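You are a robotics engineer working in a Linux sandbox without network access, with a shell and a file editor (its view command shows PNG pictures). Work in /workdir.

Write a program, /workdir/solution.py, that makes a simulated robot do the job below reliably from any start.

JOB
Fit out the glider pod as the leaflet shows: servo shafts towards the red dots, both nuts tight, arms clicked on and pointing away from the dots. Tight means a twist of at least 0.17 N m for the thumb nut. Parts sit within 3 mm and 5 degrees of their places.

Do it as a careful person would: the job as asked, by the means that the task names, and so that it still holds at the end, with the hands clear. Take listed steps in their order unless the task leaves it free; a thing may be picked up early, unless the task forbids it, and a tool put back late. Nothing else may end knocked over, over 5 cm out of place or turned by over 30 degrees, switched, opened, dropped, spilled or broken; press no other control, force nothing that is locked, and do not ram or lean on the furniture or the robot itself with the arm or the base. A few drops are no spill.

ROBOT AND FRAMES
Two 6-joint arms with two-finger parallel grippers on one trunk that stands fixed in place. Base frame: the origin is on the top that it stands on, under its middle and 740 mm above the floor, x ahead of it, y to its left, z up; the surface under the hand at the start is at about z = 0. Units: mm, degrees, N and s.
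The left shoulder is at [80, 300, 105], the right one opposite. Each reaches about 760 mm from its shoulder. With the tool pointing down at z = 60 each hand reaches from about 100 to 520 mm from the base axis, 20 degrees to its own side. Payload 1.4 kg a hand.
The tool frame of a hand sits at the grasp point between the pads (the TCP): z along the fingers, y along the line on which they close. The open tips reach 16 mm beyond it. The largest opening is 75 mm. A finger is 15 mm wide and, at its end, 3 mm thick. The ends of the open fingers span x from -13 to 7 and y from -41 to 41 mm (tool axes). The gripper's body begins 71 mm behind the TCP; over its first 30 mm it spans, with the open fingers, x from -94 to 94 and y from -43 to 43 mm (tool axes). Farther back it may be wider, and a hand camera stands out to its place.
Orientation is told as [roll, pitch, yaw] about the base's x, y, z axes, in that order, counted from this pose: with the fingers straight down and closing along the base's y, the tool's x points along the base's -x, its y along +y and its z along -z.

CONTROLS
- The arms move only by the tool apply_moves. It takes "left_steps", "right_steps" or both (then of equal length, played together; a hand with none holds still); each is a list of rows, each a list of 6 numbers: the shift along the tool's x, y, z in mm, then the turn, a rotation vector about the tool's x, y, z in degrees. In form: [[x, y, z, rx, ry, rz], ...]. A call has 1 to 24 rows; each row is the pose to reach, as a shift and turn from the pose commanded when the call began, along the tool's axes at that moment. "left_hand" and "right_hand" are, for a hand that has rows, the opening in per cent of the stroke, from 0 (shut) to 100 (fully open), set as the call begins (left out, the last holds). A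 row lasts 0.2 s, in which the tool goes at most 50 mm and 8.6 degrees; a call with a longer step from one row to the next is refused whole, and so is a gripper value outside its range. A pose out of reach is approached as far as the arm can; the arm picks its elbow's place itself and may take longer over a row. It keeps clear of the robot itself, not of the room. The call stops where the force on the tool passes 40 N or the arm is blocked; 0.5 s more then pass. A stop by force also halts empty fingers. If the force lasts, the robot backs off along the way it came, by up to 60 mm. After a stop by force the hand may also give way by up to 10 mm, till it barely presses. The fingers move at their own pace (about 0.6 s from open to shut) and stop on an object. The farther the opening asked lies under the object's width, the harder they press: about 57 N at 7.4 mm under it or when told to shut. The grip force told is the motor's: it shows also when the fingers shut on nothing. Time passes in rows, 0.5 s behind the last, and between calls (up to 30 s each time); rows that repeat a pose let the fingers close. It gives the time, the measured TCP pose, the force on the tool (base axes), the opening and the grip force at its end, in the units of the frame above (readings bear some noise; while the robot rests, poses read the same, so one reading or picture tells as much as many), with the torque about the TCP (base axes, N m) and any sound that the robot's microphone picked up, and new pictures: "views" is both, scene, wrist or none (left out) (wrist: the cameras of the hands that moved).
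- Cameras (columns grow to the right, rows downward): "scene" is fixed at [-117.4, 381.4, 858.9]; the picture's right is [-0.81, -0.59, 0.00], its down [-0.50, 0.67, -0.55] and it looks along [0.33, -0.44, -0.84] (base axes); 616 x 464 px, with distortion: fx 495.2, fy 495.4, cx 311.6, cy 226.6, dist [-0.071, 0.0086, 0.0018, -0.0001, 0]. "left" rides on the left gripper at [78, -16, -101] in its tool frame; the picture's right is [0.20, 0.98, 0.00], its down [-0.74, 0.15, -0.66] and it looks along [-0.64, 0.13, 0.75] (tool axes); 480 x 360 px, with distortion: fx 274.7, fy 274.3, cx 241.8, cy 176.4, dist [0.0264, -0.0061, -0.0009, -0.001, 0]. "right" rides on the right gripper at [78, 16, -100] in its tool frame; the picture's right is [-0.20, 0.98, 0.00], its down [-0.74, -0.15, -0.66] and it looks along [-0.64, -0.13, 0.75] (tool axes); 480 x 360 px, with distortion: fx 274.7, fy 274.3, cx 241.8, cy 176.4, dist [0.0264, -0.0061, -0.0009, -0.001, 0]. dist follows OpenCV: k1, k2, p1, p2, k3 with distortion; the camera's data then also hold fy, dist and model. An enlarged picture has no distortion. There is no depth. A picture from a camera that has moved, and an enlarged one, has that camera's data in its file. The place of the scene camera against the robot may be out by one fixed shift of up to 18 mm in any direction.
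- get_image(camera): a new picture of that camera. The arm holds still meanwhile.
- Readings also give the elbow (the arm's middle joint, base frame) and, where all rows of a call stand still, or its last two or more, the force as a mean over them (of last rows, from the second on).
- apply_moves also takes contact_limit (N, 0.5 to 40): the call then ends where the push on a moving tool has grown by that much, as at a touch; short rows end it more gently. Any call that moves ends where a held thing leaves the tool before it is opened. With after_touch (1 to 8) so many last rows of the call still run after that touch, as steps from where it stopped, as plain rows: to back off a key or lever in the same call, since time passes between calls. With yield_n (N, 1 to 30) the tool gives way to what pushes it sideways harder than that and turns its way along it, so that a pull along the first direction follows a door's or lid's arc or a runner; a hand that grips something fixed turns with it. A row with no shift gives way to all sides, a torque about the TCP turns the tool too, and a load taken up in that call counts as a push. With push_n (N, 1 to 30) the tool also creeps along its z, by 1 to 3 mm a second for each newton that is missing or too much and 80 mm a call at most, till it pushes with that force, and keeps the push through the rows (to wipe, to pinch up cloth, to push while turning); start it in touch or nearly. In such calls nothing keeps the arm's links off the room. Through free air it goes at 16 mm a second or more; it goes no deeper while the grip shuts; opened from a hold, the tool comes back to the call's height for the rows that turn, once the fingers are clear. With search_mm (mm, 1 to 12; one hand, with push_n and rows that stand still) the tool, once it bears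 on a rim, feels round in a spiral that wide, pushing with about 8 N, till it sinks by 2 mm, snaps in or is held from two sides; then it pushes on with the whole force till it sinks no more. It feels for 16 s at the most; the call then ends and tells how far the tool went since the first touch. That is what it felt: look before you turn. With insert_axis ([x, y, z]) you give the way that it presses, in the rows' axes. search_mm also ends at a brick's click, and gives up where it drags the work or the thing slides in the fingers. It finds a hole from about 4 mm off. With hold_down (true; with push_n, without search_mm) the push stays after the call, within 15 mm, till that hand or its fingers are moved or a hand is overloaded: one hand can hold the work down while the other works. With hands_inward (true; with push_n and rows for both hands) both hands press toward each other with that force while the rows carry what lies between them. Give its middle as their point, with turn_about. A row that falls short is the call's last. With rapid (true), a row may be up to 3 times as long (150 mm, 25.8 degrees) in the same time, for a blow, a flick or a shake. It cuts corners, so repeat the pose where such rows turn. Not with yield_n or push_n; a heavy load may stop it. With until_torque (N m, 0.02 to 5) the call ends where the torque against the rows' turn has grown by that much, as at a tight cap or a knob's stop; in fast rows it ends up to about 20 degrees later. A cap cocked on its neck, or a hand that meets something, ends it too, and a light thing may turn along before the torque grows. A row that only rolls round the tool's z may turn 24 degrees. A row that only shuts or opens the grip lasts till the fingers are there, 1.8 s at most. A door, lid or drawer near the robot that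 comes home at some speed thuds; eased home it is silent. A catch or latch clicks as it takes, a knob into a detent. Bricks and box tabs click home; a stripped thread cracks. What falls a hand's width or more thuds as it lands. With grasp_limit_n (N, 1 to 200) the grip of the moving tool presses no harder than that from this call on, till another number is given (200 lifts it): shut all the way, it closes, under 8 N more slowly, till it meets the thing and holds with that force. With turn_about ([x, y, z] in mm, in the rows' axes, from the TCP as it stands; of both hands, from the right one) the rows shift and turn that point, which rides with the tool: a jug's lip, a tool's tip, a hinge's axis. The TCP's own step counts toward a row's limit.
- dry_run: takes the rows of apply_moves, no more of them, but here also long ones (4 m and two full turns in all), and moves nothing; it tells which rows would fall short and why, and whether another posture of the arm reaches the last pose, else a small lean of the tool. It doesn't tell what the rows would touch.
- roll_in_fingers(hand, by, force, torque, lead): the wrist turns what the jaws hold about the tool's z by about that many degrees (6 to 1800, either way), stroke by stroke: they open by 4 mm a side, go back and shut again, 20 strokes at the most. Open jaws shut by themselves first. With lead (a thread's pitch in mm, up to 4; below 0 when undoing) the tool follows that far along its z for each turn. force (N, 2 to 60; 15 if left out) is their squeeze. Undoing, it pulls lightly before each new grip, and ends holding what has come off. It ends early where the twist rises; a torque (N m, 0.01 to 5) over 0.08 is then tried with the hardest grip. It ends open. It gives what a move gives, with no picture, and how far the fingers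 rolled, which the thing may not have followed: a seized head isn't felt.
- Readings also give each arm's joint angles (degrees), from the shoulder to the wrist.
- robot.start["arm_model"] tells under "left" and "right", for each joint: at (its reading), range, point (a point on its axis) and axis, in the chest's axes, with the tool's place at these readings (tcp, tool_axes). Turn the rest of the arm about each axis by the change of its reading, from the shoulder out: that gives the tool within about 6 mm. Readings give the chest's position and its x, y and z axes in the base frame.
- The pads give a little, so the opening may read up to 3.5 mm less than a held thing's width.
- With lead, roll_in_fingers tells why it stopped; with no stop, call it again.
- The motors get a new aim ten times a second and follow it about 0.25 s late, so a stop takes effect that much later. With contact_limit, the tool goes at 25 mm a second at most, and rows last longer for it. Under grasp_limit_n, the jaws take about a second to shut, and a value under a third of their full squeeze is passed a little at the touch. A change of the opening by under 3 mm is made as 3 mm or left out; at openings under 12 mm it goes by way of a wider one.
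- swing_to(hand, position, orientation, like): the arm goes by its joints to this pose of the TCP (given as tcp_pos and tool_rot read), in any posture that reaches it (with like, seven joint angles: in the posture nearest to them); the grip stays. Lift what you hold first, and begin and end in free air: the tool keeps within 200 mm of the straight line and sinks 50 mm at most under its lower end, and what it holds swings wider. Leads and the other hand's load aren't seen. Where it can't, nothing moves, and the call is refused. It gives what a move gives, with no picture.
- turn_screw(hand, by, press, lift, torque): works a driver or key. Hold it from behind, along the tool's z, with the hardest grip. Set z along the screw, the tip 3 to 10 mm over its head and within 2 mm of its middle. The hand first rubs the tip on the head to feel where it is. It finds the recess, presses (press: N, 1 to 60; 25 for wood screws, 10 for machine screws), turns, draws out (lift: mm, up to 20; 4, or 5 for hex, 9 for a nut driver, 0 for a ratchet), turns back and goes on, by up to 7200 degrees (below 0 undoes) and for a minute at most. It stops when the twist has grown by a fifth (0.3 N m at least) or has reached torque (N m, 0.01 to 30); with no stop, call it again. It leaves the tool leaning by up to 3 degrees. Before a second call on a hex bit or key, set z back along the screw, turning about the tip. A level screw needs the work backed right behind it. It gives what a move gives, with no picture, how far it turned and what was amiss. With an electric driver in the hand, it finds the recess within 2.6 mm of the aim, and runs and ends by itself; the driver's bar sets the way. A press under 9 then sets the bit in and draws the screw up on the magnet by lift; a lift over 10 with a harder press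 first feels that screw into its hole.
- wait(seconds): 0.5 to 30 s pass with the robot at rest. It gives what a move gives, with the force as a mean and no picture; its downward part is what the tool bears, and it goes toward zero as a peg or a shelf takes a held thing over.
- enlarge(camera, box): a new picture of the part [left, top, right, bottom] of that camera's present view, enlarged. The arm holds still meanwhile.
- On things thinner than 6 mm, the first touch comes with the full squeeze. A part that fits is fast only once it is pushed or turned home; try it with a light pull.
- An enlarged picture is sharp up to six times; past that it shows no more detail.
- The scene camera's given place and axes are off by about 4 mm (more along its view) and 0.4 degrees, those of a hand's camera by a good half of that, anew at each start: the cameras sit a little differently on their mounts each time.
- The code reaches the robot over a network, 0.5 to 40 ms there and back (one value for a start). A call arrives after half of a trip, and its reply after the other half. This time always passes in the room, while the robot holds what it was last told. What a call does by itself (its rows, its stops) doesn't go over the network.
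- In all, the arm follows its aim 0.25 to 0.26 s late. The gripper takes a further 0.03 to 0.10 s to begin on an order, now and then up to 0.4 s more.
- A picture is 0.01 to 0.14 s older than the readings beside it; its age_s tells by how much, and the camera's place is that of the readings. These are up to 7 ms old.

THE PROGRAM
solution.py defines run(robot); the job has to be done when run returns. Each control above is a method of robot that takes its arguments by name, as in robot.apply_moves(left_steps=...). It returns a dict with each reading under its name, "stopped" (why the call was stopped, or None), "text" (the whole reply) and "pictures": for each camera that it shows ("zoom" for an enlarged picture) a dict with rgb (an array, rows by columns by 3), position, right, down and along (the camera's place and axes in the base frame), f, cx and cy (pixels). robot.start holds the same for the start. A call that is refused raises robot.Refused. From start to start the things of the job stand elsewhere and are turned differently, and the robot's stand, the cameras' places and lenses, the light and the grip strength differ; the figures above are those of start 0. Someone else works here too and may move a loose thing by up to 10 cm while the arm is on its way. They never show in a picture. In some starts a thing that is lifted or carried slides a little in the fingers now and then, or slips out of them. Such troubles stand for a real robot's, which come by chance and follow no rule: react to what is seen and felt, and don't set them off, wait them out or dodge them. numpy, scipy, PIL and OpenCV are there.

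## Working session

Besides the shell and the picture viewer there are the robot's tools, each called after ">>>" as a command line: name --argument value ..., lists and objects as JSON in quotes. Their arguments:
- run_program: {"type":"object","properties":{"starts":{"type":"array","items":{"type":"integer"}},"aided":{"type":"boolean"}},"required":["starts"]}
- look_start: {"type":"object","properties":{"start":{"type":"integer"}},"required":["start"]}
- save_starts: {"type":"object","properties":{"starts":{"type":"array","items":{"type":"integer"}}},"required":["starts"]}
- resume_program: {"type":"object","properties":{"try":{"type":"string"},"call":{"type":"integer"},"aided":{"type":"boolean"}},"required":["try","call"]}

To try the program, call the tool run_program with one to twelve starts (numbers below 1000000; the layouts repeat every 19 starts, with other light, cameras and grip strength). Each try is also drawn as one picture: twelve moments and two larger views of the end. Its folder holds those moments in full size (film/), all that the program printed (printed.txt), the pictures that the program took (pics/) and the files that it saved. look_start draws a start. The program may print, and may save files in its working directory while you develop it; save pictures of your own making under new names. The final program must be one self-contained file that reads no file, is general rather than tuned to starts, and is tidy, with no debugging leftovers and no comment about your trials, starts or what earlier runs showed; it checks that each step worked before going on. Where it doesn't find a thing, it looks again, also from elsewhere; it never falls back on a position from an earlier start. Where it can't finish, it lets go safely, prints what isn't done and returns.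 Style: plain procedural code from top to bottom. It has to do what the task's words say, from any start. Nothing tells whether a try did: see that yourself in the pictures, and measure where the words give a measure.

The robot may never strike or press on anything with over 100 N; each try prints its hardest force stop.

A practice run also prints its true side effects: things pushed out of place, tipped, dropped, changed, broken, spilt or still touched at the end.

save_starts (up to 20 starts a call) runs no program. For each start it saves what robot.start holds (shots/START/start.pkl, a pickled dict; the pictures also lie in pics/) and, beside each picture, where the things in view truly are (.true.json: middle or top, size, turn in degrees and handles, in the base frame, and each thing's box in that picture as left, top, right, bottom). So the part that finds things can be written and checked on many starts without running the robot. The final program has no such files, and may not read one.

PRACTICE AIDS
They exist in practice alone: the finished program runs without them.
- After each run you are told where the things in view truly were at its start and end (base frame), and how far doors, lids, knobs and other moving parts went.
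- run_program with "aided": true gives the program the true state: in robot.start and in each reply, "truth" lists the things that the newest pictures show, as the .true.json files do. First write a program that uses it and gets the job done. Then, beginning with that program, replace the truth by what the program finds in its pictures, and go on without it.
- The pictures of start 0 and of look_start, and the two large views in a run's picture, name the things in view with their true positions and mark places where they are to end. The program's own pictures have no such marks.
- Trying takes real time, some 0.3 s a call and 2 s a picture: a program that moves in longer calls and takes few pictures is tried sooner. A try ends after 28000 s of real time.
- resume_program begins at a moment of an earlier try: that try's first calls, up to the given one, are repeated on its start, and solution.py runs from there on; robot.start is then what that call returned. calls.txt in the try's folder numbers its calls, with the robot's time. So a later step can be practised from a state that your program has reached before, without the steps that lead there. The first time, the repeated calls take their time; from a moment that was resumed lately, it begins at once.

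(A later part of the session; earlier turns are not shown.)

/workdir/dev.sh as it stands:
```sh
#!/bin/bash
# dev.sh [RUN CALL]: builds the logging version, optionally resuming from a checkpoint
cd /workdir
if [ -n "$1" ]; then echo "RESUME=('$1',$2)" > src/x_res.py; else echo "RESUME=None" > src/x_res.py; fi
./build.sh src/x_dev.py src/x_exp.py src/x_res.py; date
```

```bash
cd /workdir && cat src/e_find.py
```

```text
# ---------------------------------------------------------------- looking

STATIONS = [(0, 270, 150, 0), (-20, 170, 150, -50), (20, 170, 150, -50), (40, 270, 150, -50), (60, 270, 150, 0),
            (70, 170, 150, 100), (20, 170, 150, 50), (-20, 170, 150, 100)]


def look(job, hand, point=None, half=40):
    """The view of the hand's camera and, with a point, the part within half mm of it enlarged."""
    take_readings(hand, job.robot.wait(seconds=0.5))
    tool = true_tool(hand)
    views = [new_view(job.robot.get_image(camera=hand.name)["pictures"][hand.name], tool @ hand.mount)]
    if point is not None:
        seen = carried(inv(views[0].camera), point)
        size = np.clip(half * views[0].fx / max(seen[2], 50), 30, 150) * np.array([4 / 3, 1])
        middle = np.clip(pixels(views[0], seen), size, np.array(views[0].rgb.shape[1::-1]) - 1 - size)
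        box = [int(value) for value in (*(middle - size), *(middle + size))]
        views.append(new_view(job.robot.enlarge(camera=hand.name, box=box)["pictures"]["zoom"], views[0].camera))
    for view in views:
        view.hidden = covered_by_hand(view, tool, hand.width)
        view.hand, view.posture, view.read = hand, chain(hand, hand.joints), hand.read
    return views


def find_mount(job, hand):
    """Finds where the camera sits on the gripper from the open fingers in its pictures."""
    views = []
    for inward, radius, height, roll in STATIONS[:3]:
        travel(job, hand, station(hand, inward, radius, height, roll), opening=75)
        views += look(job, hand, carried(true_tool(hand), (0, 0, 0)), 45)
    for view in views:
        view.camera, view.hidden = hand.mount, None
    fingers = fit(views, finger_outline(hand.width), np.eye(4), (4, 4, 5, 0.3, 0.3, 0.3), 7)
    if fingers.share < 0.4:
        raise Unfinished("the %s camera doesn't show the fingers" % hand.name)
    hand.mount = inv(fingers.pose) @ hand.mount


def survey(job, hand, turned=0):
    """Views of the table from all stations."""
    views = []
    park_other(job, hand)
    for inward, radius, height, roll in STATIONS:
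        if travel(job, hand, station(hand, inward + turned, radius, height, roll), opening=4):
            views += look(job, hand)
    park(job, hand)
    return views


# ---------------------------------------------------------------- the pod as the arms' common measure

def new_thing(kind, pose, state, lie=None):
    """A thing that is doubtful, loose, held or fitted."""
    return SimpleNamespace(kind=kind, pose=pose, state=state, lie=lie, score=0, in_hand=None)


def forget(job, thing):
    job.things = [other for other in job.things if other is not thing]


def landmarks(job):
    """The outline of the pod with all that is fitted to it."""
    rows = []
    for thing in job.things:
        if thing.state == "fitted":
            part, place = OUTLINES[thing.kind].copy(), inv(job.pod.pose) @ thing.pose
            part[:, 9] += place[2, 3]
            part[:, 0:3] = carried(place, part[:, 0:3])
            part[:, 3:9] = (part[:, 3:9].reshape(-1, 3) @ place[:3, :3].T).reshape(-1, 6)
            rows.append(part)
    return np.vstack(rows)


def note_sighting(job, view, pod_seen):
    """Keeps where the hand was for a view that showed the pod at this pose."""
    tool = job.pod.pose @ inv(pod_seen) @ view.camera @ inv(view.hand.mount)
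    view.hand.sightings = view.hand.sightings[-24:] + [(view.posture, view.read, tool)]


def refresh(views):
    """Gives the views the camera poses that the arms' errors, as now known, lead to."""
    for view in views:
        view.camera = true_pose(view.hand, view.posture, view.read) @ view.hand.mount


def relocate(job, views, reach=3.0):
    """Corrects the hand's true pose by where its views show the pod. Tells whether they do."""
    hand = views[0].hand
    pod = fit(views, landmarks(job), job.pod.pose, (2, 2, 2, 0.5, 0.5, 0.5), reach, solids_of(job.things),
              inv(job.pod.pose) @ true_tool(hand))
    if pod.share < 0.55 or pod.hits < 60:
        return False
    note_sighting(job, views[0], pod.pose)
    hand.patch = job.pod.pose @ inv(pod.pose) @ hand.patch
    refresh(views)
    if hand.held:
        hand.held.pose = true_tool(hand) @ hand.held.in_hand
    return True


def pods_in(views):
    """For each view that shows the pod, the view and the pod's pose in it."""
    found = []
    for view in views:
        fits = [one for one in spot(view, "pod", 0, (10, 10, 15, 4, 4, 8)) if one.share > 0.7 and one.hits > 100]
        if fits:
            found.append((view, max(fits, key=lambda one: one.hits).pose))
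    return found


def find_pod(job, views):
    found = pods_in(views)
    if not found:
        return False
    first = found[0][1]
    x, y, _, _, _, turn = np.median([as_step(inv(levelled(first)) @ levelled(pose)) for _, pose in found], 0)
    job.pod = new_thing("pod", shifted(*first[:2, 3], rz=yaw_of(first)) @ shifted(x, y, rz=turn), "fitted")
    job.things.append(job.pod)
    for view, pose in found:
        note_sighting(job, view, pose)
    return True


def measure_arm(job, hand):
    """Shows the pod to the hand's camera in several postures and works out the arm's errors from that."""
    views = []
    calibrate(hand)
    for along, roll, lean in ((60, -55, 0), (-40, -90, 0), (0, -20, 20), (-60, 15, 0), (40, 55, 0), (80, 90, 15), (0, 30, 0)):
        point = carried(job.pod.pose, (0, along * hand.side, 128))
        azimuth = bearing(hand, point)
        pose = shifted(*point, rz=azimuth) @ shifted(ry=-lean) @ shifted(rz=-hand.side * roll) @ DOWN
        if travel(job, hand, lifted(hand, pose, 110), opening=75):
            views += look(job, hand)
            for view, seen in pods_in(views[-1:]):
                if apart(seen, job.pod.pose) < 40:
                    note_sighting(job, view, seen)
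                    calibrate(hand)
    if len(hand.sightings) < 3:
        raise Unfinished("the %s camera doesn't find the pod" % hand.name)
    park(job, hand)
    return views


# ---------------------------------------------------------------- the loose things and the room between them

# The share of its outline that must show: to be sure of a thing from afar, and to know it again from near.
SURE = {"servo": 0.66, "frame": 0.75, "battery": 0.88, "nut": 0.68, "arm": 0.85}
KNOWN = {"servo": 0.54, "frame": 0.62, "battery": 0.75, "nut": 0.5, "arm": 0.64}
RESTS = {"frame": 16, "arm": 16}   # the height of the holders that these wait on


def set_heights(job, heights):
    job.heights, job.wide_heights = heights, widened(heights, 8)
    job.free_distance = CELL * cv2.distanceTransform((heights == 0).astype(np.uint8), cv2.DIST_L2, 3)


def strike_off(job, thing):
    """Takes a thing off the map, leaving what it rested on."""
    under = np.any([footprint(pose, half + 12) for pose, half in solids_at(thing.kind, thing.pose)], 0)
    set_heights(job, np.where(under, np.minimum(job.heights, thing.pose[2, 3] * (thing.pose[2, 3] > 9)), job.heights))


def map_table(job, views):
    """Maps how high things stand on the table, which is where no view sees through to it, and where the leaflet is."""
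    cells = np.indices(MAP_SHAPE).transpose(1, 2, 0) * CELL + MAP_CORNER
    for view in views:
        rgb = cv2.GaussianBlur(view.rgb, (0, 0), 1.0)
        table = cv2.erode(table_colour(rgb).astype(np.uint8), np.ones((7, 7), np.uint8))
        for k, level in enumerate(LEVELS):
            seen = carried(inv(view.camera), np.dstack([cells, np.full(MAP_SHAPE, level)]))
            uv = pixels(view, seen).astype(np.float32)
            shown = (seen[..., 2] > 50) & (norm(seen, axis=2) < 600) & in_sight(view, uv)
            job.shown[k] |= shown
            job.clear[k] |= shown & (cv2.remap(table, uv, None, cv2.INTER_NEAREST) > 0)
            if not level:
                job.bright |= shown & (cv2.remap(rgb, uv, None, cv2.INTER_LINEAR)[..., 0] > 135)
    filled = job.shown & ~job.clear
    filled[3:] = np.logical_and.accumulate(filled[3:])   # nothing floats higher than this
    set_heights(job, np.where(job.shown[0], (filled * (LEVELS[:, None, None] + 5.0)).max(0), LEVELS[-1] + 5))
    strike_off(job, job.pod)   # its solids tell its shape better
    pod_x, pod_y = job.pod.pose[:2, 3]
    sheet = job.bright & filled[0] & (cells[..., 0] > pod_x + 170) & (abs(cells[..., 1] - pod_y) < 300)
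    sheet = cv2.morphologyEx(sheet.astype(np.uint8), cv2.MORPH_CLOSE, np.ones((3, 3), np.uint8))
    sheet = cv2.morphologyEx(sheet, cv2.MORPH_OPEN, np.ones((7, 13), np.uint8))
    if sheet.any():
        cv2.fillConvexPoly(sheet, cv2.convexHull(cv2.findNonZero(sheet)), 1)
        job.leaflet_distance = CELL * cv2.distanceTransform(1 - np.maximum.accumulate(sheet), cv2.DIST_L2, 3)


def settled(view, kind, pose):
    """A level pose for a fitted one. The size of a nut or an arm tells its distance poorly: where it is on the table, that counts."""
    ring = pixels(view, carried(inv(view.camera) @ pose, circle(0, 0, 15, 13, ANY, count=24)[:, :3]))
    ring = ring[in_sight(view, ring)].astype(int)
    bare = table_colour(view.rgb)[ring[:, 1], ring[:, 0]].sum() >= 18
    if kind == "nut" and (bare or pose[2, 3] < 0) or kind == "arm" and pose[2, 3] < 8:
        sight = carried(pose, (0, 0, 13)) - view.camera[:3, 3]
        pose = shifted(*sight * (np.clip(pose[2, 3], -2, 1) - pose[2, 3]) / sight[2]) @ pose
    return levelled(pose)


def spot_anywhere(job, view, kind):
    """The fits of this kind on its holder and, where the map shows nothing that could bear it, on the table."""
    if kind not in RESTS:
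        return spot(view, kind)
    return [one for floor in (RESTS[kind], 0) for one in spot(view, kind, floor)
            if (on_map(job.heights, one.pose[:3, 3]) > 10) == (floor > 0) or kind == "frame" and floor]


def notice(job, views):
    """Adds the loose things that the views show to those known."""
    for view in views:
        for kind in SURE:
            for one in spot_anywhere(job, view, kind):
                if one.share < SURE[kind] - 0.14 or one.hits < 0.45 * len(OUTLINES[kind]):
                    continue
                same = [t for t in job.things if t.kind == kind and apart(t.pose, one.pose) < (32 if t.lie else 16)]
                if not same:
                    same = [new_thing(kind, one.pose, "doubtful")]
                    job.things += same
                thing, score = same[0], one.hits * one.share / norm(view.camera[:3, 3] - one.pose[:3, 3])
                if thing.state == "doubtful" and one.share > SURE[kind]:
                    thing.state, thing.score = "loose", 0
                if thing.state in ("doubtful", "loose") and score > thing.score:
                    thing.pose, thing.score = settled(view, kind, one.pose), score


def circle_round(job, hand, point, height, opening):
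    """The views of a point from three sides."""
    park_other(job, hand)
    views = []
    for roll in (-75, 0, 75):
        end = lifted(hand, shifted(*point[:2], height, rz=bearing(hand, point) + roll) @ shifted(-45) @ DOWN)
        if end is None or clearance(job, carried(posed(hand, end), hand_points(75))) < 12:
            continue
        if passable(job, hand, np.linspace(hand.joints, end, 7)[1:]) and travel(job, hand, end, opening):
            views.append(look(job, hand, point, 55))
    return views


def examine(job, hand, kind, point):
    """Looks closely at what lies at this point, and adds it to the things if it is of this kind."""
    views = [enlarged for _, enlarged in circle_round(job, hand, point, 110, 75)]
    one = lie_at(views, kind, point) if views else None
    if not one or one.share < (0.55 if one.lie else 0.3) or on_map(job.heights, carried(one.pose, CENTRES[kind])) > 0:
        return
    if not one.lie:   # its outline tells better than its shape which way round it stands
        fits = [fit(views, OUTLINES[kind], guess, (3, 3, 2, 0.05, 0.05, 8), 4, solids_at(kind, guess))
                for guess in (one.pose, one.pose @ shifted(rz=180))]
        one.pose = levelled(max(fits, key=lambda fitted: fitted.hits).pose)
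    job.things = [thing for thing in job.things if thing.state != "doubtful" or apart(thing.pose, one.pose) > 25]
    job.things.append(new_thing(kind, one.pose, "loose", one.lie))
    job.things[-1].score = np.inf


def search(job, hand, kind, views):
    """Examines what the views show of this kind's colour and shape where the table was bare, and notices the rest."""
    tried = []
    for view in views if kind in LIES else []:
        for point in blobs(view, kind):
            known = clearance(job, point[None]) < 8 or behind(point[None], view.camera[:3, 3], solids_of(job.things))[0]
            if known or on_map(job.heights, point) > 0 or any(norm(point - other) < 20 for other in tried):
                continue
            tried.append(point)
            one = lie_at([other for other in views if shows(other, point)][:4] or [view], kind, point)
            if one.share > 0.3:
                examine(job, hand, kind, carried(one.pose, CENTRES[kind]))
    notice(job, views)


def look_around(job, hand, thing):
    """Finds out where and how a thing lies that has got away, or may have tumbled."""
    if thing.lie or thing.kind in LIES and thing.pose[2, 3] < 6:
        forget(job, thing)
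        if thing.state == "loose":
            strike_off(job, thing)
    point = thing.pose[:3, 3] * (1, 1, 0)
    search(job, hand, thing.kind, [whole for whole, _ in circle_round(job, hand, point, 135, 4)])


def take_stock(job):
    """Finds the pod, measures both arms against it, and finds the parts."""
    views = []
    for hand in job.hands:
        find_mount(job, hand)
        views += survey(job, hand)
    if not find_pod(job, views):
        views += [view for hand in job.hands for view in survey(job, hand, 12)]
        if not find_pod(job, views):
            raise Unfinished("the pod is not to be seen")
    for hand in job.hands:
        views += measure_arm(job, hand)
    refresh(views)
    map_table(job, views)
    notice(job, views)
```

```bash
cd /workdir && ./dev.sh 040_start207 549 && ls runs/040_start207 | head -40
```

```text
1994 solution.py
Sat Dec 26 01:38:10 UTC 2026
calls.txt
ck_121.pkl
ck_176.pkl
ck_234.pkl
ck_307.pkl
ck_360.pkl
ck_549.pkl
film
film.png
log.txt
pics
printed.txt
solution.py
views.pkl
```

>>> resume_program --try "040_start207" --call 549

```text
start 207: the program ran to its end; ended at 2222 s after 1620 calls; force stops 0; side effects: none; picture: runs/042_start207/film.png
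truly, at the start (base frame, mm): standard servo middle [256.0, 293.0, 23.0], turned 45.0 degrees; standard servo middle [258.0, 108.0, 23.0], turned 21.0 degrees; standard servo middle [320.0, 121.0, 23.0], turned -161.0 degrees; clamp frame middle [314.0, -85.0, 18.0], turned -90.0 degrees; receiver battery middle [290.0, 211.0, 15.0], turned -170.0 degrees; servo arm middle [182.0, -243.0, 21.0], turned -90.0 degrees; servo arm middle [234.0, -243.0, 21.0], turned -90.0 degrees; servo arm middle [286.0, -243.0, 21.0], turned -90.0 degrees; thumb nut middle [121.0, -199.0, 7.0], turned -40.0 degrees; thumb nut middle [129.0, -355.0, 7.0], turned 127.0 degrees; top spar middle [294.0, 343.0, 15.0], turned 0.0 degrees; top spar middle [294.0, 374.0, 15.0], turned 0.0 degrees; trailing edge strip middle [294.0, 405.0, 18.0], turned 0.0 degrees; leading edge strip middle [294.0, 436.0, 20.0], turned 0.0 degrees; slotted spar middle [294.0, 467.0, 19.0], turned 0.0 degrees; slotted spar middle [294.0, 498.0, 19.0], turned 0.0 degrees
truly, at the end (base frame, mm): standard servo middle [185.0, 0.0, 53.0], turned -90.0 degrees; standard servo middle [185.0, 45.0, 53.0], turned -90.0 degrees; standard servo middle [185.0, -45.0, 53.0], turned -90.0 degrees; clamp frame middle [186.0, 0.0, 60.0], turned -90.0 degrees; receiver battery middle [185.0, 152.0, 57.0], turned 90.0 degrees; servo arm middle [185.0, -45.0, 76.0], turned -89.0 degrees; servo arm middle [185.0, 0.0, 76.0], turned -90.0 degrees; servo arm middle [185.0, 45.0, 76.0], turned -90.0 degrees; thumb nut middle [185.0, -90.0, 69.0], turned -38.0 degrees; thumb nut middle [185.0, 90.0, 69.0], turned 70.0 degrees; top spar middle [294.0, 374.0, 15.0], turned 0.0 degrees; trailing edge strip middle [294.0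, 405.0, 18.0], turned 0.0 degrees; top spar middle [294.0, 343.0, 15.0], turned 0.0 degrees; leading edge strip middle [294.0, 436.0, 20.0], turned 0.0 degrees; slotted spar middle [294.0, 467.0, 19.0], turned 0.0 degrees; slotted spar middle [294.0, 498.0, 19.0], turned 0.0 degrees
The pod is fitted out.
```

```bash
cd /workdir && python tmp/sm.py 042 1500; grep -v "^    v" runs/042_start207/log.txt | head -90 | cut -c1-220
```

```text
207 The pod is fitted out. ::  |n#583R/-37 relay survey survey  |n#726R/-20 relay  |n#795R/-37 relay PICK! survey survey  |n#892R/-37 relay PICK! survey survey  |n#984R/-37 relay PICK! survey survey  |n#1076R/-37 relay PICK! survey survey  |n#1180R/-24 relay PICK! survey survey  |n#1280R/-24 relay PICK! survey survey  |n#1380R/-24 relay PICK! survey survey  |n#1480R/-24 relay PICK! survey survey  |n#1573R/-37 relay  |n#1700R/-12 relay  |n#1731L g g  |a#1905R  |a#1961R  |a#2019R  |b#2085L
WAY #583 nut right 24 -37 False o43 [ 137.46 -360.01   -2.  ] 94.95 
  #588 near True [-30.7  13.  131.   73.8  94.4  -7.3] [ 1.44 -1.44 -1.03  0.03  0.13  0.41] F [ 2.7 -0.3 -0.9] M [ 0.04  0.05 -0.04] w 42.80 0.10 t 697.70
  #592 near True [-30.4  13.6 130.9  73.4  94.2  -7.6] [ 1.45  0.03  1.76  0.    0.15 -0.06] F [-1.   0.1  1.2] M [-0.03  0.07 -0.02] w 42.80 0.10 t 699.50
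    shut dz 0.83 [ 0.94 -0.59  0.35] 23.50
  #602 pick True  F [ 0.1 -1.  -1.3] M [ 0.03 -0.01  0.04] w 23.50 51.30 t 705.50
  low 14 14 14 14 14 14 14 14 14 14 14 14 15
  #610 put False at [ 195. -360.    0.]  F [-2.   3.2  0.1] M [-0.07 -0.07 -0.08] w 23.30 51.00 t 713.70
  low 17 17 17 15 16 18 18 18 18 18 19 15 21
  #624 put True at [ 137. -358.    1.]  F [ 1.1 -0.2 -0.6] M [-0.03 -0.04 -0.03] w 36.40 0.00 t 726.00
  around [('battery', 286, 218, 4), ('arm', 198, -243, 18), ('arm', 250, -241, 17), ('arm', 303, -240, 16)]
CK 624
  survey left
  survey right
WAY #726 nut right 0 -20 drag o4 [ 132.31 -353.88   -1.51] 163.02 
  #731 near True [ -1.  -15.6 144.1  68.8 101.5 -32.4] [ 0.97 -1.12 -0.93  0.25 -0.04  0.02] F [ 1.  -0.5  1.2] M [-0.03  0.02  0.  ] w 3.10 0.00 t 822.60
  #736 push 4  [ 139.28 -354.45   34.38   41.52 -154.75    7.3 ] F [ 1.2 -0.4  5.3] M [ 0.11 -0.08  0.01] w 3.10 0.00 t 827.10
  #739 dragged to [ 195. -375.   -2.]  F [-0.5  0.9 -0.9] M [ 0.02 -0.01 -0.05] w 3.10 0.00 t 831.80
    lie search 3 nut (0, 35, 0) sh 0.88 at [ 136. -361.    3.]
  around [('battery', 287, 218, 2), ('arm', 197, -242, 18), ('arm', 250, -241, 17), ('arm', 302, -240, 16), ('nut?', 142, -359, -2)]
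CK 756
WAY #795 nut right 24 -37 False o43 [ 141.7  -358.94   -1.76] 84.05 
  #800 near True [-25.2  13.8 130.2  73.1  96.8 -10.5] [-0.56 -1.41 -1.11  0.3  -0.24  0.19] F [1.2 0.6 1.5] M [-0.04  0.12  0.  ] w 43.00 0.10 t 865.50
  #803 pick False  F [-0.4  0.8  0.5] M [0.   0.04 0.  ] w 43.00 0.20 t 866.50
  around [('battery', 287, 218, 2), ('arm', 197, -242, 18), ('arm', 250, -241, 17), ('arm', 302, -240, 16)]
CK 803
  survey left
  survey right
WAY #892 nut right 24 -37 False o43 [ 137.68 -358.55   -0.27] 126.61 
  #897 near True [-23.4  13.7 130.9  72.9  97.5 -11.3] [ 0.88 -0.68  1.12  0.44  0.27 -0.04] F [ 3.2 -1.8  0.1] M [-0.01  0.03  0.05] w 43.00 0.10 t 960.10
  #900 pick False  F [0.6 0.5 0. ] M [ 0.01 -0.01  0.  ] w 43.00 0.10 t 961.10
  around [('battery', 287, 218, 2), ('arm', 198, -243, 19), ('arm', 250, -241, 17), ('arm', 302, -240, 16)]
CK 900
  survey left
  survey right
WAY #984 nut right 24 -37 False o43 [ 137.74 -358.36   -0.84] 95.37 
  #989 near True [-30.9  14.4 129.8  73.6  95.   -8.1] [ 1.11 -1.94  0.67  0.2   0.32  0.21] F [ 1.7 -0.2  2. ] M [-0.04  0.09 -0.06] w 43.00 0.10 t 1054.60
  #992 pick False  F [0.9 0.1 1.5] M [-0.03  0.06 -0.03] w 43.00 0.10 t 1055.60
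  around [('battery', 287, 218, 2), ('arm', 197, -242, 19), ('arm', 249, -241, 17), ('arm', 302, -240, 16)]
CK 992
  survey left
  survey right
WAY #1076 nut right 24 -37 False o43 [ 137.61 -358.12   -1.08] 141.58 
  #1081 near True [-38.7  14.9 129.1  74.4  90.9  -3.4] [ 1.54  1.36 -0.84 -0.3   0.52  0.  ] F [-0.3 -1.5  2.5] M [0.04 0.05 0.03] w 43.00 0.00 t 1148.20
  #1084 pick False  F [-0.7  0.4  0.6] M [-0.01  0.03  0.  ] w 43.00 0.00 t 1149.20
  around [('battery', 287, 218, 2), ('arm', 197, -242, 19), ('arm', 249, -242, 18), ('arm', 301, -240, 17)]
CK 1084
  survey left
  survey right
WAY #1180 nut right 24 -24 False o43 [ 137.78 -358.46   -0.81] 129.07 
  #1184 pick False  F [ 1.2 -0.4  0.6] M [ 0.02 -0.01 -0.02] w 43.20 0.10 t 1246.90
  around [('battery', 287, 218, 2), ('arm', 197, -242, 19), ('arm', 249, -242, 18), ('arm', 301, -240, 17)]
CK 1184
  survey left
  survey right
WAY #1280 nut right 24 -24 False o43 [ 137.88 -359.02   -0.11] 129.02 
  #1284 pick False  F [-0.2 -0.5  0.9] M [ 0.03 -0.03 -0.01] w 43.20 0.10 t 1344.50
  around [('battery', 287, 218, 2), ('arm', 197, -242, 19), ('arm', 249, -242, 18), ('arm', 301, -240, 17)]
CK 1284
  survey left
  survey right
WAY #1380 nut right 24 -24 False o43 [ 137.84 -358.73   -0.31] 126.46 
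  #1384 pick False  F [ 0.4 -0.4 -0.5] M [-0.06 -0.01 -0.04] w 43.40 0.10 t 1441.80
  around [('battery', 287, 218, 2), ('arm', 197, -242, 19), ('arm', 249, -242, 18), ('arm', 301, -240, 17)]
CK 1384
  survey left
  survey right
WAY #1480 nut right 24 -24 False o43 [ 138.42 -359.22    0.45] 128.81 
  #1484 pick False  F [ 1.1 -0.7  0.5] M [ 0.01 -0.03 -0.03] w 42.70 0.00 t 1539.10
  around [('battery', 287, 218, 2), ('arm', 197, -242, 19), ('arm', 249, -242, 18), ('arm', 301, -240, 17)]
CK 1484
  survey left
  survey right
WAY #1573 nut right 24 -37 False o43 [ 137.62 -358.63   -0.66] 128.90 
  #1578 near True [-46.9  14.4 129.5  74.1  88.    0.1] [ 0.9   0.31 -1.11 -0.49  0.09 -0.08] F [-2.7  0.7  1.8] M [0.1  0.02 0.01] w 43.20 0.10 t 1634.60
    shut dz 0.12 [0.7  0.63 0.29] 23.80
  #1588 pick True  F [ 0.7 -0.2 -1.4] M [-0.04 -0.02 -0.03] w 23.80 51.40 t 1640.80
  low 94 94 94 94 94 94 94 84 45 14 14 14 14 16
  #1601 put True at [ 180. -345.    0.]  F [ 0.   1.2 -0.6] M [-0.01 -0.01 -0.04] w 35.90 0.00 t 1653.20
WAY #1700 nut right 24 -12 False o43 [ 170.22 -344.85    1.  ] 159.56 
  #1705 near True [-46.6 -16.5 142.7  64.3  84.   30.6] [ 0.95  1.65 -1.51 -0.45 -0.28  0.17] F [ 0.9 -0.4  1.5] M [0.01 0.02 0.06] w 42.80 0.20 t 1665.90
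    shut dz 0.39 [-0.61  0.14  0.02] 23.60
  #1715 pick True  F [-0.4  0.6  0.2] M [ 0.01 -0.04  0.  ] w 23.60 50.90 t 1671.90
  impassable
  impassable
  impassable
  impassable
  low None
  #1731 put True at [345.  45.   0.]  F [ 0.5  1.1 -0.9] M [ 0.02 -0.04  0.  ] w 36.00 0.10 t 1689.80
WAY #1731 nut left 24 0 True o43 [344.33  44.13  -1.63] 0.52 
  #1739 near True [  47.8   24.8   94.    62.    89.5 -114.3] [ 1.08 -0.28 -1.26 -0.14  0.06 -0.17] F [-4.9  4.8 -1.3] M [-0.02 -0.1   0.05] w 43.20 0.10 t 1710.10
```

```bash
cd /workdir && ./dev.sh 040_start237 279
```

```text
1994 solution.py
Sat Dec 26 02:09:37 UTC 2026
```

```bash
cd /workdir && head -75 runs/042_start207/log.txt | cut -c1-200; cat tmp/vv.py; sed -n 1,400p runs/042_start207/calls.txt | sed -n 1,3p
```

```text
WAY #583 nut right 24 -37 False o43 [ 137.46 -360.01   -2.  ] 94.95 
    v0 find_again sh 0.64 56 [ 2.86  2.14 10.38  0.   -0.   -0.01]
    v0 find_again sh 0.64 56 [ 2.86  2.14 10.37  0.   -0.   -0.01]
    v0 find_again sh 0.64 56 [ 1.68 -0.56  7.11  0.   -0.   -0.01]
    v0 find_again sh 0.64 56 [ 1.52 -0.6   6.01  0.   -0.   -0.01]
  #588 near True [-30.7  13.  131.   73.8  94.4  -7.3] [ 1.44 -1.44 -1.03  0.03  0.13  0.41] F [ 2.7 -0.3 -0.9] M [ 0.04  0.05 -0.04] w 42.80 0.10 t 697.70
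    v1 find_again sh 0.66 58 [-0.82 -2.76  6.6   0.    0.   -0.01]
    v1 find_again sh 0.65 57 [-0.82 -2.76  6.6   0.    0.   -0.01]
    v1 find_again sh 0.68 60 [-0.31  0.18 -5.2   0.    0.    0.  ]
  #592 near True [-30.4  13.6 130.9  73.4  94.2  -7.6] [ 1.45  0.03  1.76  0.    0.15 -0.06] F [-1.   0.1  1.2] M [-0.03  0.07 -0.02] w 42.80 0.10 t 699.50
    v2 find_again sh 0.67 59 [ 1.35 -0.86  6.41  0.   -0.   -0.01]
    v2 find_again sh 0.68 60 [ 1.35 -0.86  6.42  0.   -0.   -0.01]
    v2 find_again sh 0.68 60 [-0.31  0.24 -5.35  0.   -0.    0.  ]
    shut dz 0.83 [ 0.94 -0.59  0.35] 23.50
    v3 find_held sh 0.64 56 [ 0.47  0.01  0.   -0.    0.   -5.36]
    v3 find_held sh 0.70 62 [ 3.64  0.48 -4.75  0.02  2.53  3.06]
    v3 find_held sh 0.72 63 [ 3.69  0.5  -4.83  0.23  2.33  3.45]
    v3 find_held sh 0.67 59 [ 7.17  0.47 -9.46  0.18  3.11  2.59]
  #602 pick True  F [ 0.1 -1.  -1.3] M [ 0.03 -0.01  0.04] w 23.50 51.30 t 705.50
  low 14 14 14 14 14 14 14 14 14 14 14 14 15
    v4 find_held sh 0.48 42 [-0.13  0.01 -0.   -0.    0.   -1.58]
    v4 find_held sh 0.68 60 [ 3.26  0.51 -4.82  0.02 -0.21  2.93]
    v4 find_held sh 0.68 60 [ 3.34  0.54 -4.94  0.21 -0.28  2.9 ]
    v4 find_held sh 0.69 61 [ 6.81  0.5  -9.58  0.2  -0.33  2.87]
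  #610 put False at [ 195. -360.    0.]  F [-2.   3.2  0.1] M [-0.07 -0.07 -0.08] w 23.30 51.00 t 713.70
  low 17 17 17 15 16 18 18 18 18 18 19 15 21
    v5 find_held sh 0.73 64 [ 0.07 -0.37 -0.    0.   -0.    4.31]
    v5 find_held sh 0.72 63 [ 0.35 -0.21 -0.17  0.02  1.44  3.39]
    v5 find_held sh 0.81 71 [ 0.18 -0.44 -0.33  0.46 -0.79  5.05]
    v5 find_held sh 0.80 70 [ 3.52 -0.48 -4.94  0.4  -1.86  4.54]
    v6 find_again sh 0.75 66 [ 0.26  0.18  1.17  0.    0.   -0.  ]
    v6 find_again sh 0.73 64 [ 0.26  0.18  1.13  0.    0.   -0.  ]
    v6 find_again sh 0.75 66 [-0.31 -0.05 -2.91  0.    0.    0.  ]
  #624 put True at [ 137. -358.    1.]  F [ 1.1 -0.2 -0.6] M [-0.03 -0.04 -0.03] w 36.40 0.00 t 726.00
  around [('battery', 286, 218, 4), ('arm', 198, -243, 18), ('arm', 250, -241, 17), ('arm', 303, -240, 16)]
CK 624
  survey left
  survey right
WAY #726 nut right 0 -20 drag o4 [ 132.31 -353.88   -1.51] 163.02 
    v23 find_again sh 0.70 62 [-2.71  1.83  9.4  -0.   -0.   -0.01]
    v23 find_again sh 0.70 62 [-2.7   1.83  9.42 -0.   -0.   -0.01]
    v23 find_again sh 0.74 65 [ 0.04  0.26  1.58  0.   -0.   -0.  ]
  #731 near True [ -1.  -15.6 144.1  68.8 101.5 -32.4] [ 0.97 -1.12 -0.93  0.25 -0.04  0.02] F [ 1.  -0.5  1.2] M [-0.03  0.02  0.  ] w 3.10 0.00 t 822.60
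    v24 find_again sh 0.67 28 [-0.51 -0.17  4.7   0.    0.   -0.  ]
    v24 find_again sh 0.67 28 [-0.59 -0.22  4.46 -0.    0.   -0.  ]
  #736 push 4  [ 139.28 -354.45   34.38   41.52 -154.75    7.3 ] F [ 1.2 -0.4  5.3] M [ 0.11 -0.08  0.01] w 3.10 0.00 t 827.10
  #739 dragged to [ 195. -375.   -2.]  F [-0.5  0.9 -0.9] M [ 0.02 -0.01 -0.05] w 3.10 0.00 t 831.80
    lie search 3 nut (0, 35, 0) sh 0.88 at [ 136. -361.    3.]
  around [('battery', 287, 218, 2), ('arm', 197, -242, 18), ('arm', 250, -241, 17), ('arm', 302, -240, 16), ('nut?', 142, -359, -2)]
CK 756
WAY #795 nut right 24 -37 False o43 [ 141.7  -358.94   -1.76] 84.05 
    v28 find_again sh 0.56 49 [-2.97  1.71  1.37 -0.   -0.   -0.  ]
    v28 find_again sh 0.55 48 [-2.98  1.71  1.32 -0.   -0.   -0.  ]
    v28 find_again sh 0.53 47 [-0.07  0.12  0.26 -0.   -0.   -0.  ]
  #800 near True [-25.2  13.8 130.2  73.1  96.8 -10.5] [-0.56 -1.41 -1.11  0.3  -0.24  0.19] F [1.2 0.6 1.5] M [-0.04  0.12  0.  ] w 43.00 0.10 t 865.50
    v29 find_again sh 0.45 40 [-1.1  -1.93  0.52  0.   -0.   -0.  ]
    v29 find_again sh 0.45 40 [-1.09 -1.93  0.57  0.   -0.   -0.  ]
    v29 find_again sh 0.43 38 [-0.14  0.28  0.12  0.   -0.    0.  ]
  #803 pick False  F [-0.4  0.8  0.5] M [0.   0.04 0.  ] w 43.00 0.20 t 866.50
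  around [('battery', 287, 218, 2), ('arm', 197, -242, 18), ('arm', 250, -241, 17), ('arm', 302, -240, 16)]
CK 803
  survey left
  survey right
WAY #892 nut right 24 -37 False o43 [ 137.68 -358.55   -0.27] 126.61 
    v46 find_again sh 0.53 47 [-3.84  0.36  0.17 -0.   -0.    0.  ]
    v46 find_again sh 0.53 47 [-3.86  0.36  0.11 -0.   -0.    0.  ]
    v46 find_again sh 0.53 47 [ 0.2   0.18  0.34 -0.   -0.   -0.  ]
  #897 near True [-23.4  13.7 130.9  72.9  97.5 -11.3] [ 0.88 -0.68  1.12  0.44  0.27 -0.04] F [ 3.2 -1.8  0.1] M [-0.01  0.03  0.05] w 43.00 0.10 t 960.10
    v47 find_again sh 0.43 38 [-2.06 -1.61  1.68 -0.   -0.   -0.  ]
    v47 find_again sh 0.45 40 [-2.08 -1.66  2.3  -0.   -0.   -0.  ]
    v47 find_again sh 0.45 40 [ 0.2  -0.24  1.43 -0.   -0.   -0.  ]
  #900 pick False  F [0.6 0.5 0. ] M [ 0.01 -0.01  0.  ] w 43.00 0.10 t 961.10
  around [('battery', 287, 218, 2), ('arm', 198, -243, 19), ('arm', 250, -241, 17), ('arm', 302, -240, 16)]
CK 900
  survey left
# vv.py ncols scale RUN_START:view[:0|1][:kind] ... shows views, with the colour masks beside if a kind is given
from lib0 import *
import sys
ims=[]
for a in sys.argv[3:]:
    r,i,*m=a.split(':');v=get_view(r,int(i),int(m[0]) if m else -1);s=float(sys.argv[2])
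    L=[bright(v.rgb)]+([(np.dstack(colour_masks(v,m[1]))*255*(1-.6*v.hidden[...,None])).astype(np.uint8)] if len(m)>1 else [])
    for im in L:
        im=cv2.resize(im,None,fx=s,fy=s,interpolation=cv2.INTER_AREA);cv2.putText(im,a[4:],(3,12),0,0.4,(255,0,255),1);ims.append(im)
tile(ims,int(sys.argv[1]))
1 1.6 s apply_moves
2 2.5 s wait
3 2.6 s get_image
```

View /workdir/runs/042_start207/film.png

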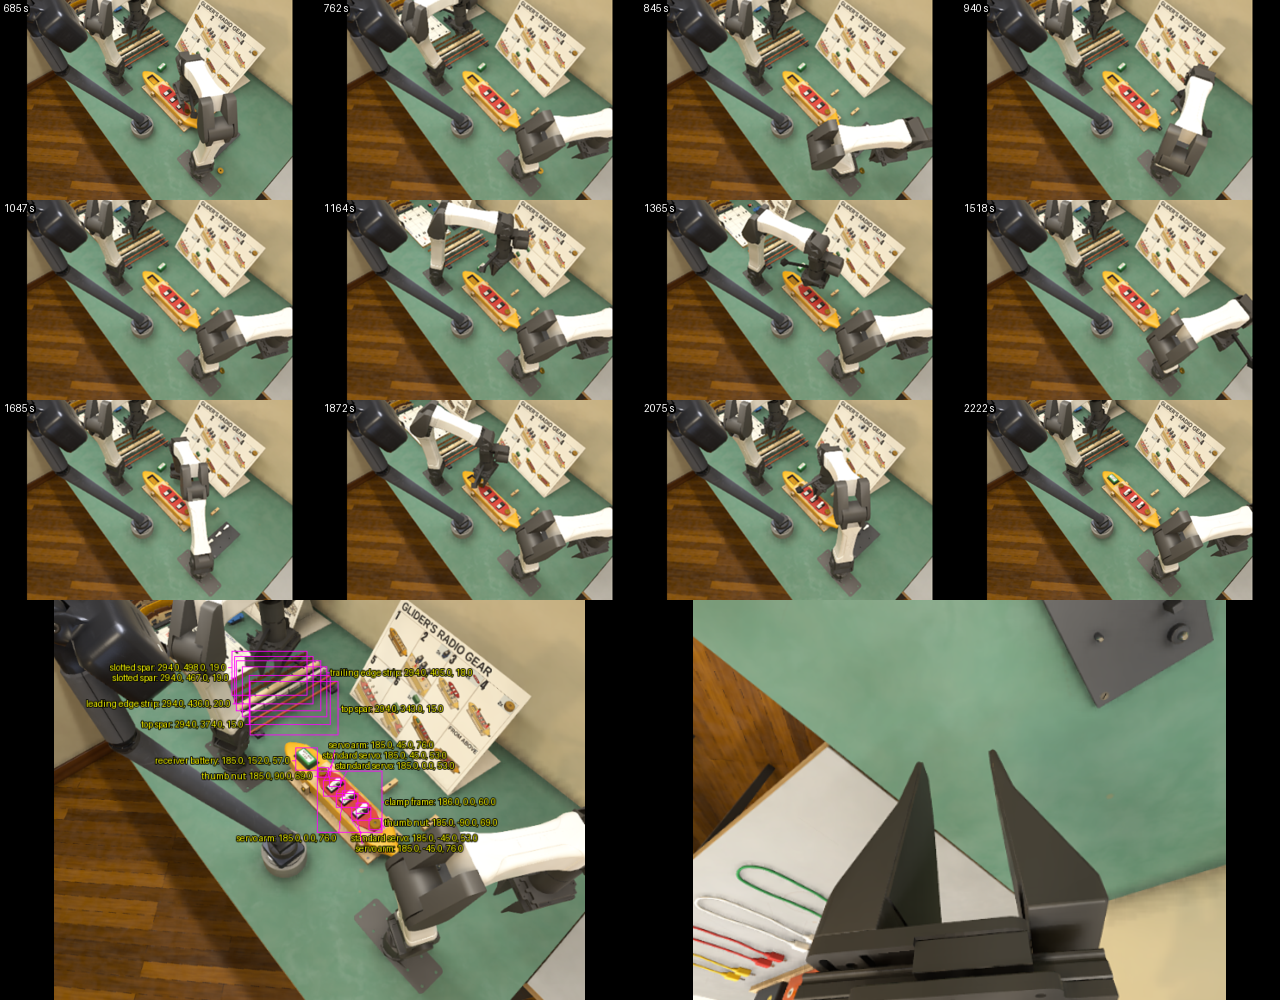

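```bash
cd /workdir/tmp && OMP_NUM_THREADS=1 python vv.py 4 0.66 042_start207:0 042_start207:2 042_start207:3 042_start207:4 042_start207:5 042_start207:6 042_start207:23 042_start207:24 042_start207:25 042_start207:28 042_start207:29 042_start207:47
```

```text
Traceback (most recent call last):
  File "/workdir/tmp/vv.py", line 6, in <module>
    r,i,*m=a.split(':');v=get_view(r,int(i),int(m[0]) if m else -1);s=float(sys.argv[2])
                          ~~~~~~~~^^^^^^^^^^^^^^^^^^^^^^^^^^^^^^^^^
  File "/workdir/tmp/lib0.py", line 21, in get_view
    v=load_run(r)[0][i][j];rgb=(np.array(Image.open(v.file).convert('RGB')) if v.rgb is None else v.rgb).astype(np.float32)
      ~~~~~~~~^^^
  File "/workdir/tmp/lib0.py", line 15, in load_run
    d='/workdir/runs/'+r.replace('_','_start');V,F,job=pickle.load(open(d+'/views.pkl','rb'))
                                                                   ~~~~^^^^^^^^^^^^^^^^^^^^^
FileNotFoundError: [Errno 2] No such file or directory: '/workdir/runs/042_startstart207/views.pkl'
```

View /workdir/tmp/a.png

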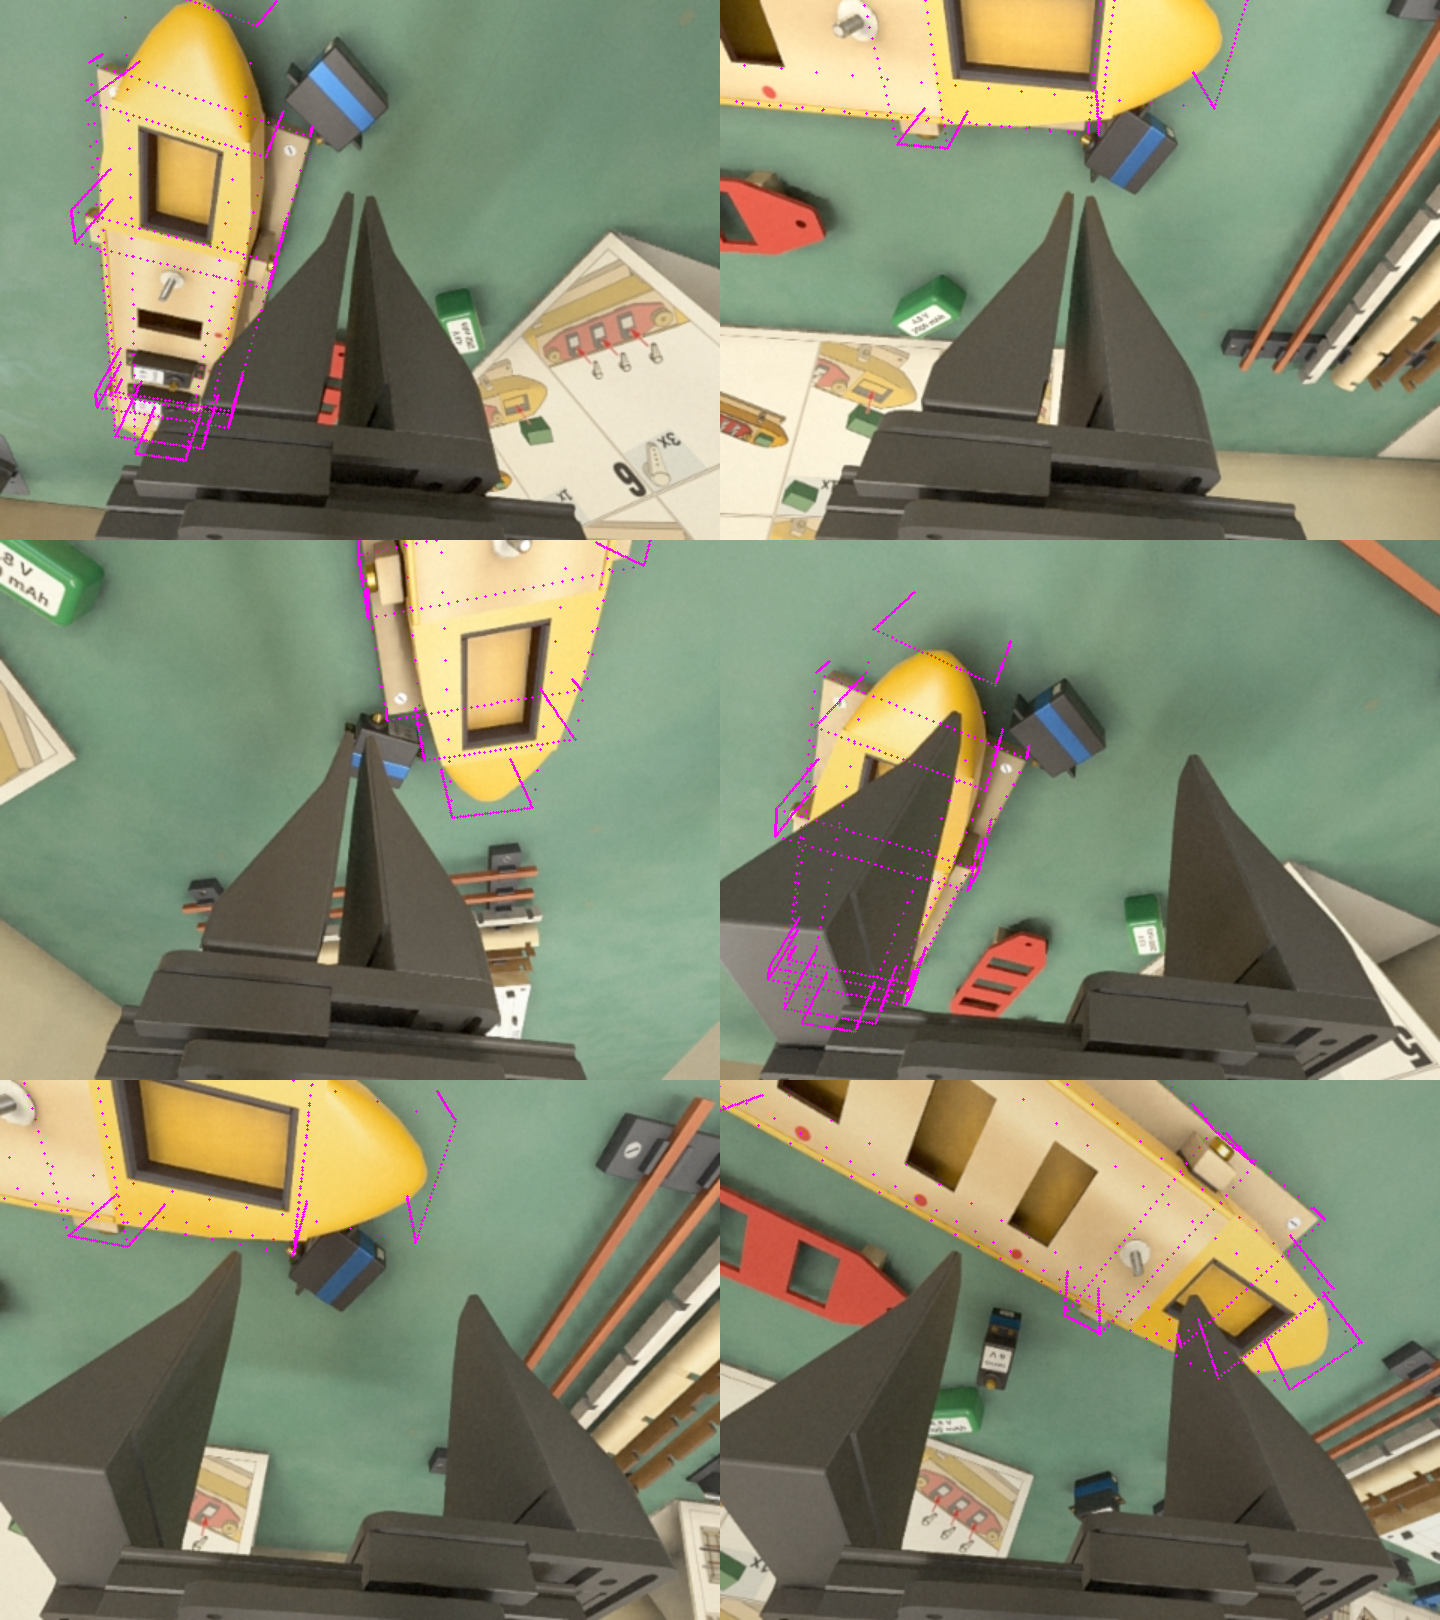

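```bash
cd /workdir/tmp && OMP_NUM_THREADS=1 python vv.py 4 0.66 042_207:0 042_207:2 042_207:3 042_207:4 042_207:5 042_207:6 042_207:23 042_207:24 042_207:25 042_207:28 042_207:29 042_207:47 && cat lib0.py
```

```text
import glob as _g
exec(''.join(open(f).read() for f in sorted(_g.glob('/workdir/src/[a-h]_*.py'))))
import pickle
from PIL import Image
np.set_printoptions(precision=2,suppress=True,linewidth=200)
from vis import tile
def bright(rgb): return np.clip(255*(rgb/255.)**.75,0,255).astype(np.uint8)
def overlay(view,outline,pose,sc=1,solids=()):
    im=cv2.resize(bright(view.rgb),None,fx=sc,fy=sc,interpolation=cv2.INTER_CUBIC)
    for u in (edge_places(view,visible_part(view,outline,pose,solids),pose)[1]+.5)*sc-.5: cv2.circle(im,(int(u[0]*8),int(u[1]*8)),8,(255,0,255),-1,cv2.LINE_AA,3)
    return im
import functools,os,glob
@functools.lru_cache(4)
def load_run(r):
    d='/workdir/runs/'+r.replace('_','_start');V,F,job=pickle.load(open(d+'/views.pkl','rb'))
    files=sorted((f for f in glob.glob(d+'/pics/*.png') if not os.path.basename(f).startswith('000_')),key=lambda f:int(os.path.basename(f).split('_')[0]))
    flat=[x for vs in V for x in vs]
    for x,f in zip(flat,files[-len(flat):] if len(files)>=len(flat) else files): x.file=f
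    return V,F,job
def get_view(r,i,j=-1):
    v=load_run(r)[0][i][j];rgb=(np.array(Image.open(v.file).convert('RGB')) if v.rgb is None else v.rgb).astype(np.float32)
    return SimpleNamespace(**{**vars(v),'rgb':rgb,'channels':with_yellowness(rgb),'hidden':v.hidden if v.hidden.dtype==bool else cv2.imdecode(v.hidden,0)>0})
```

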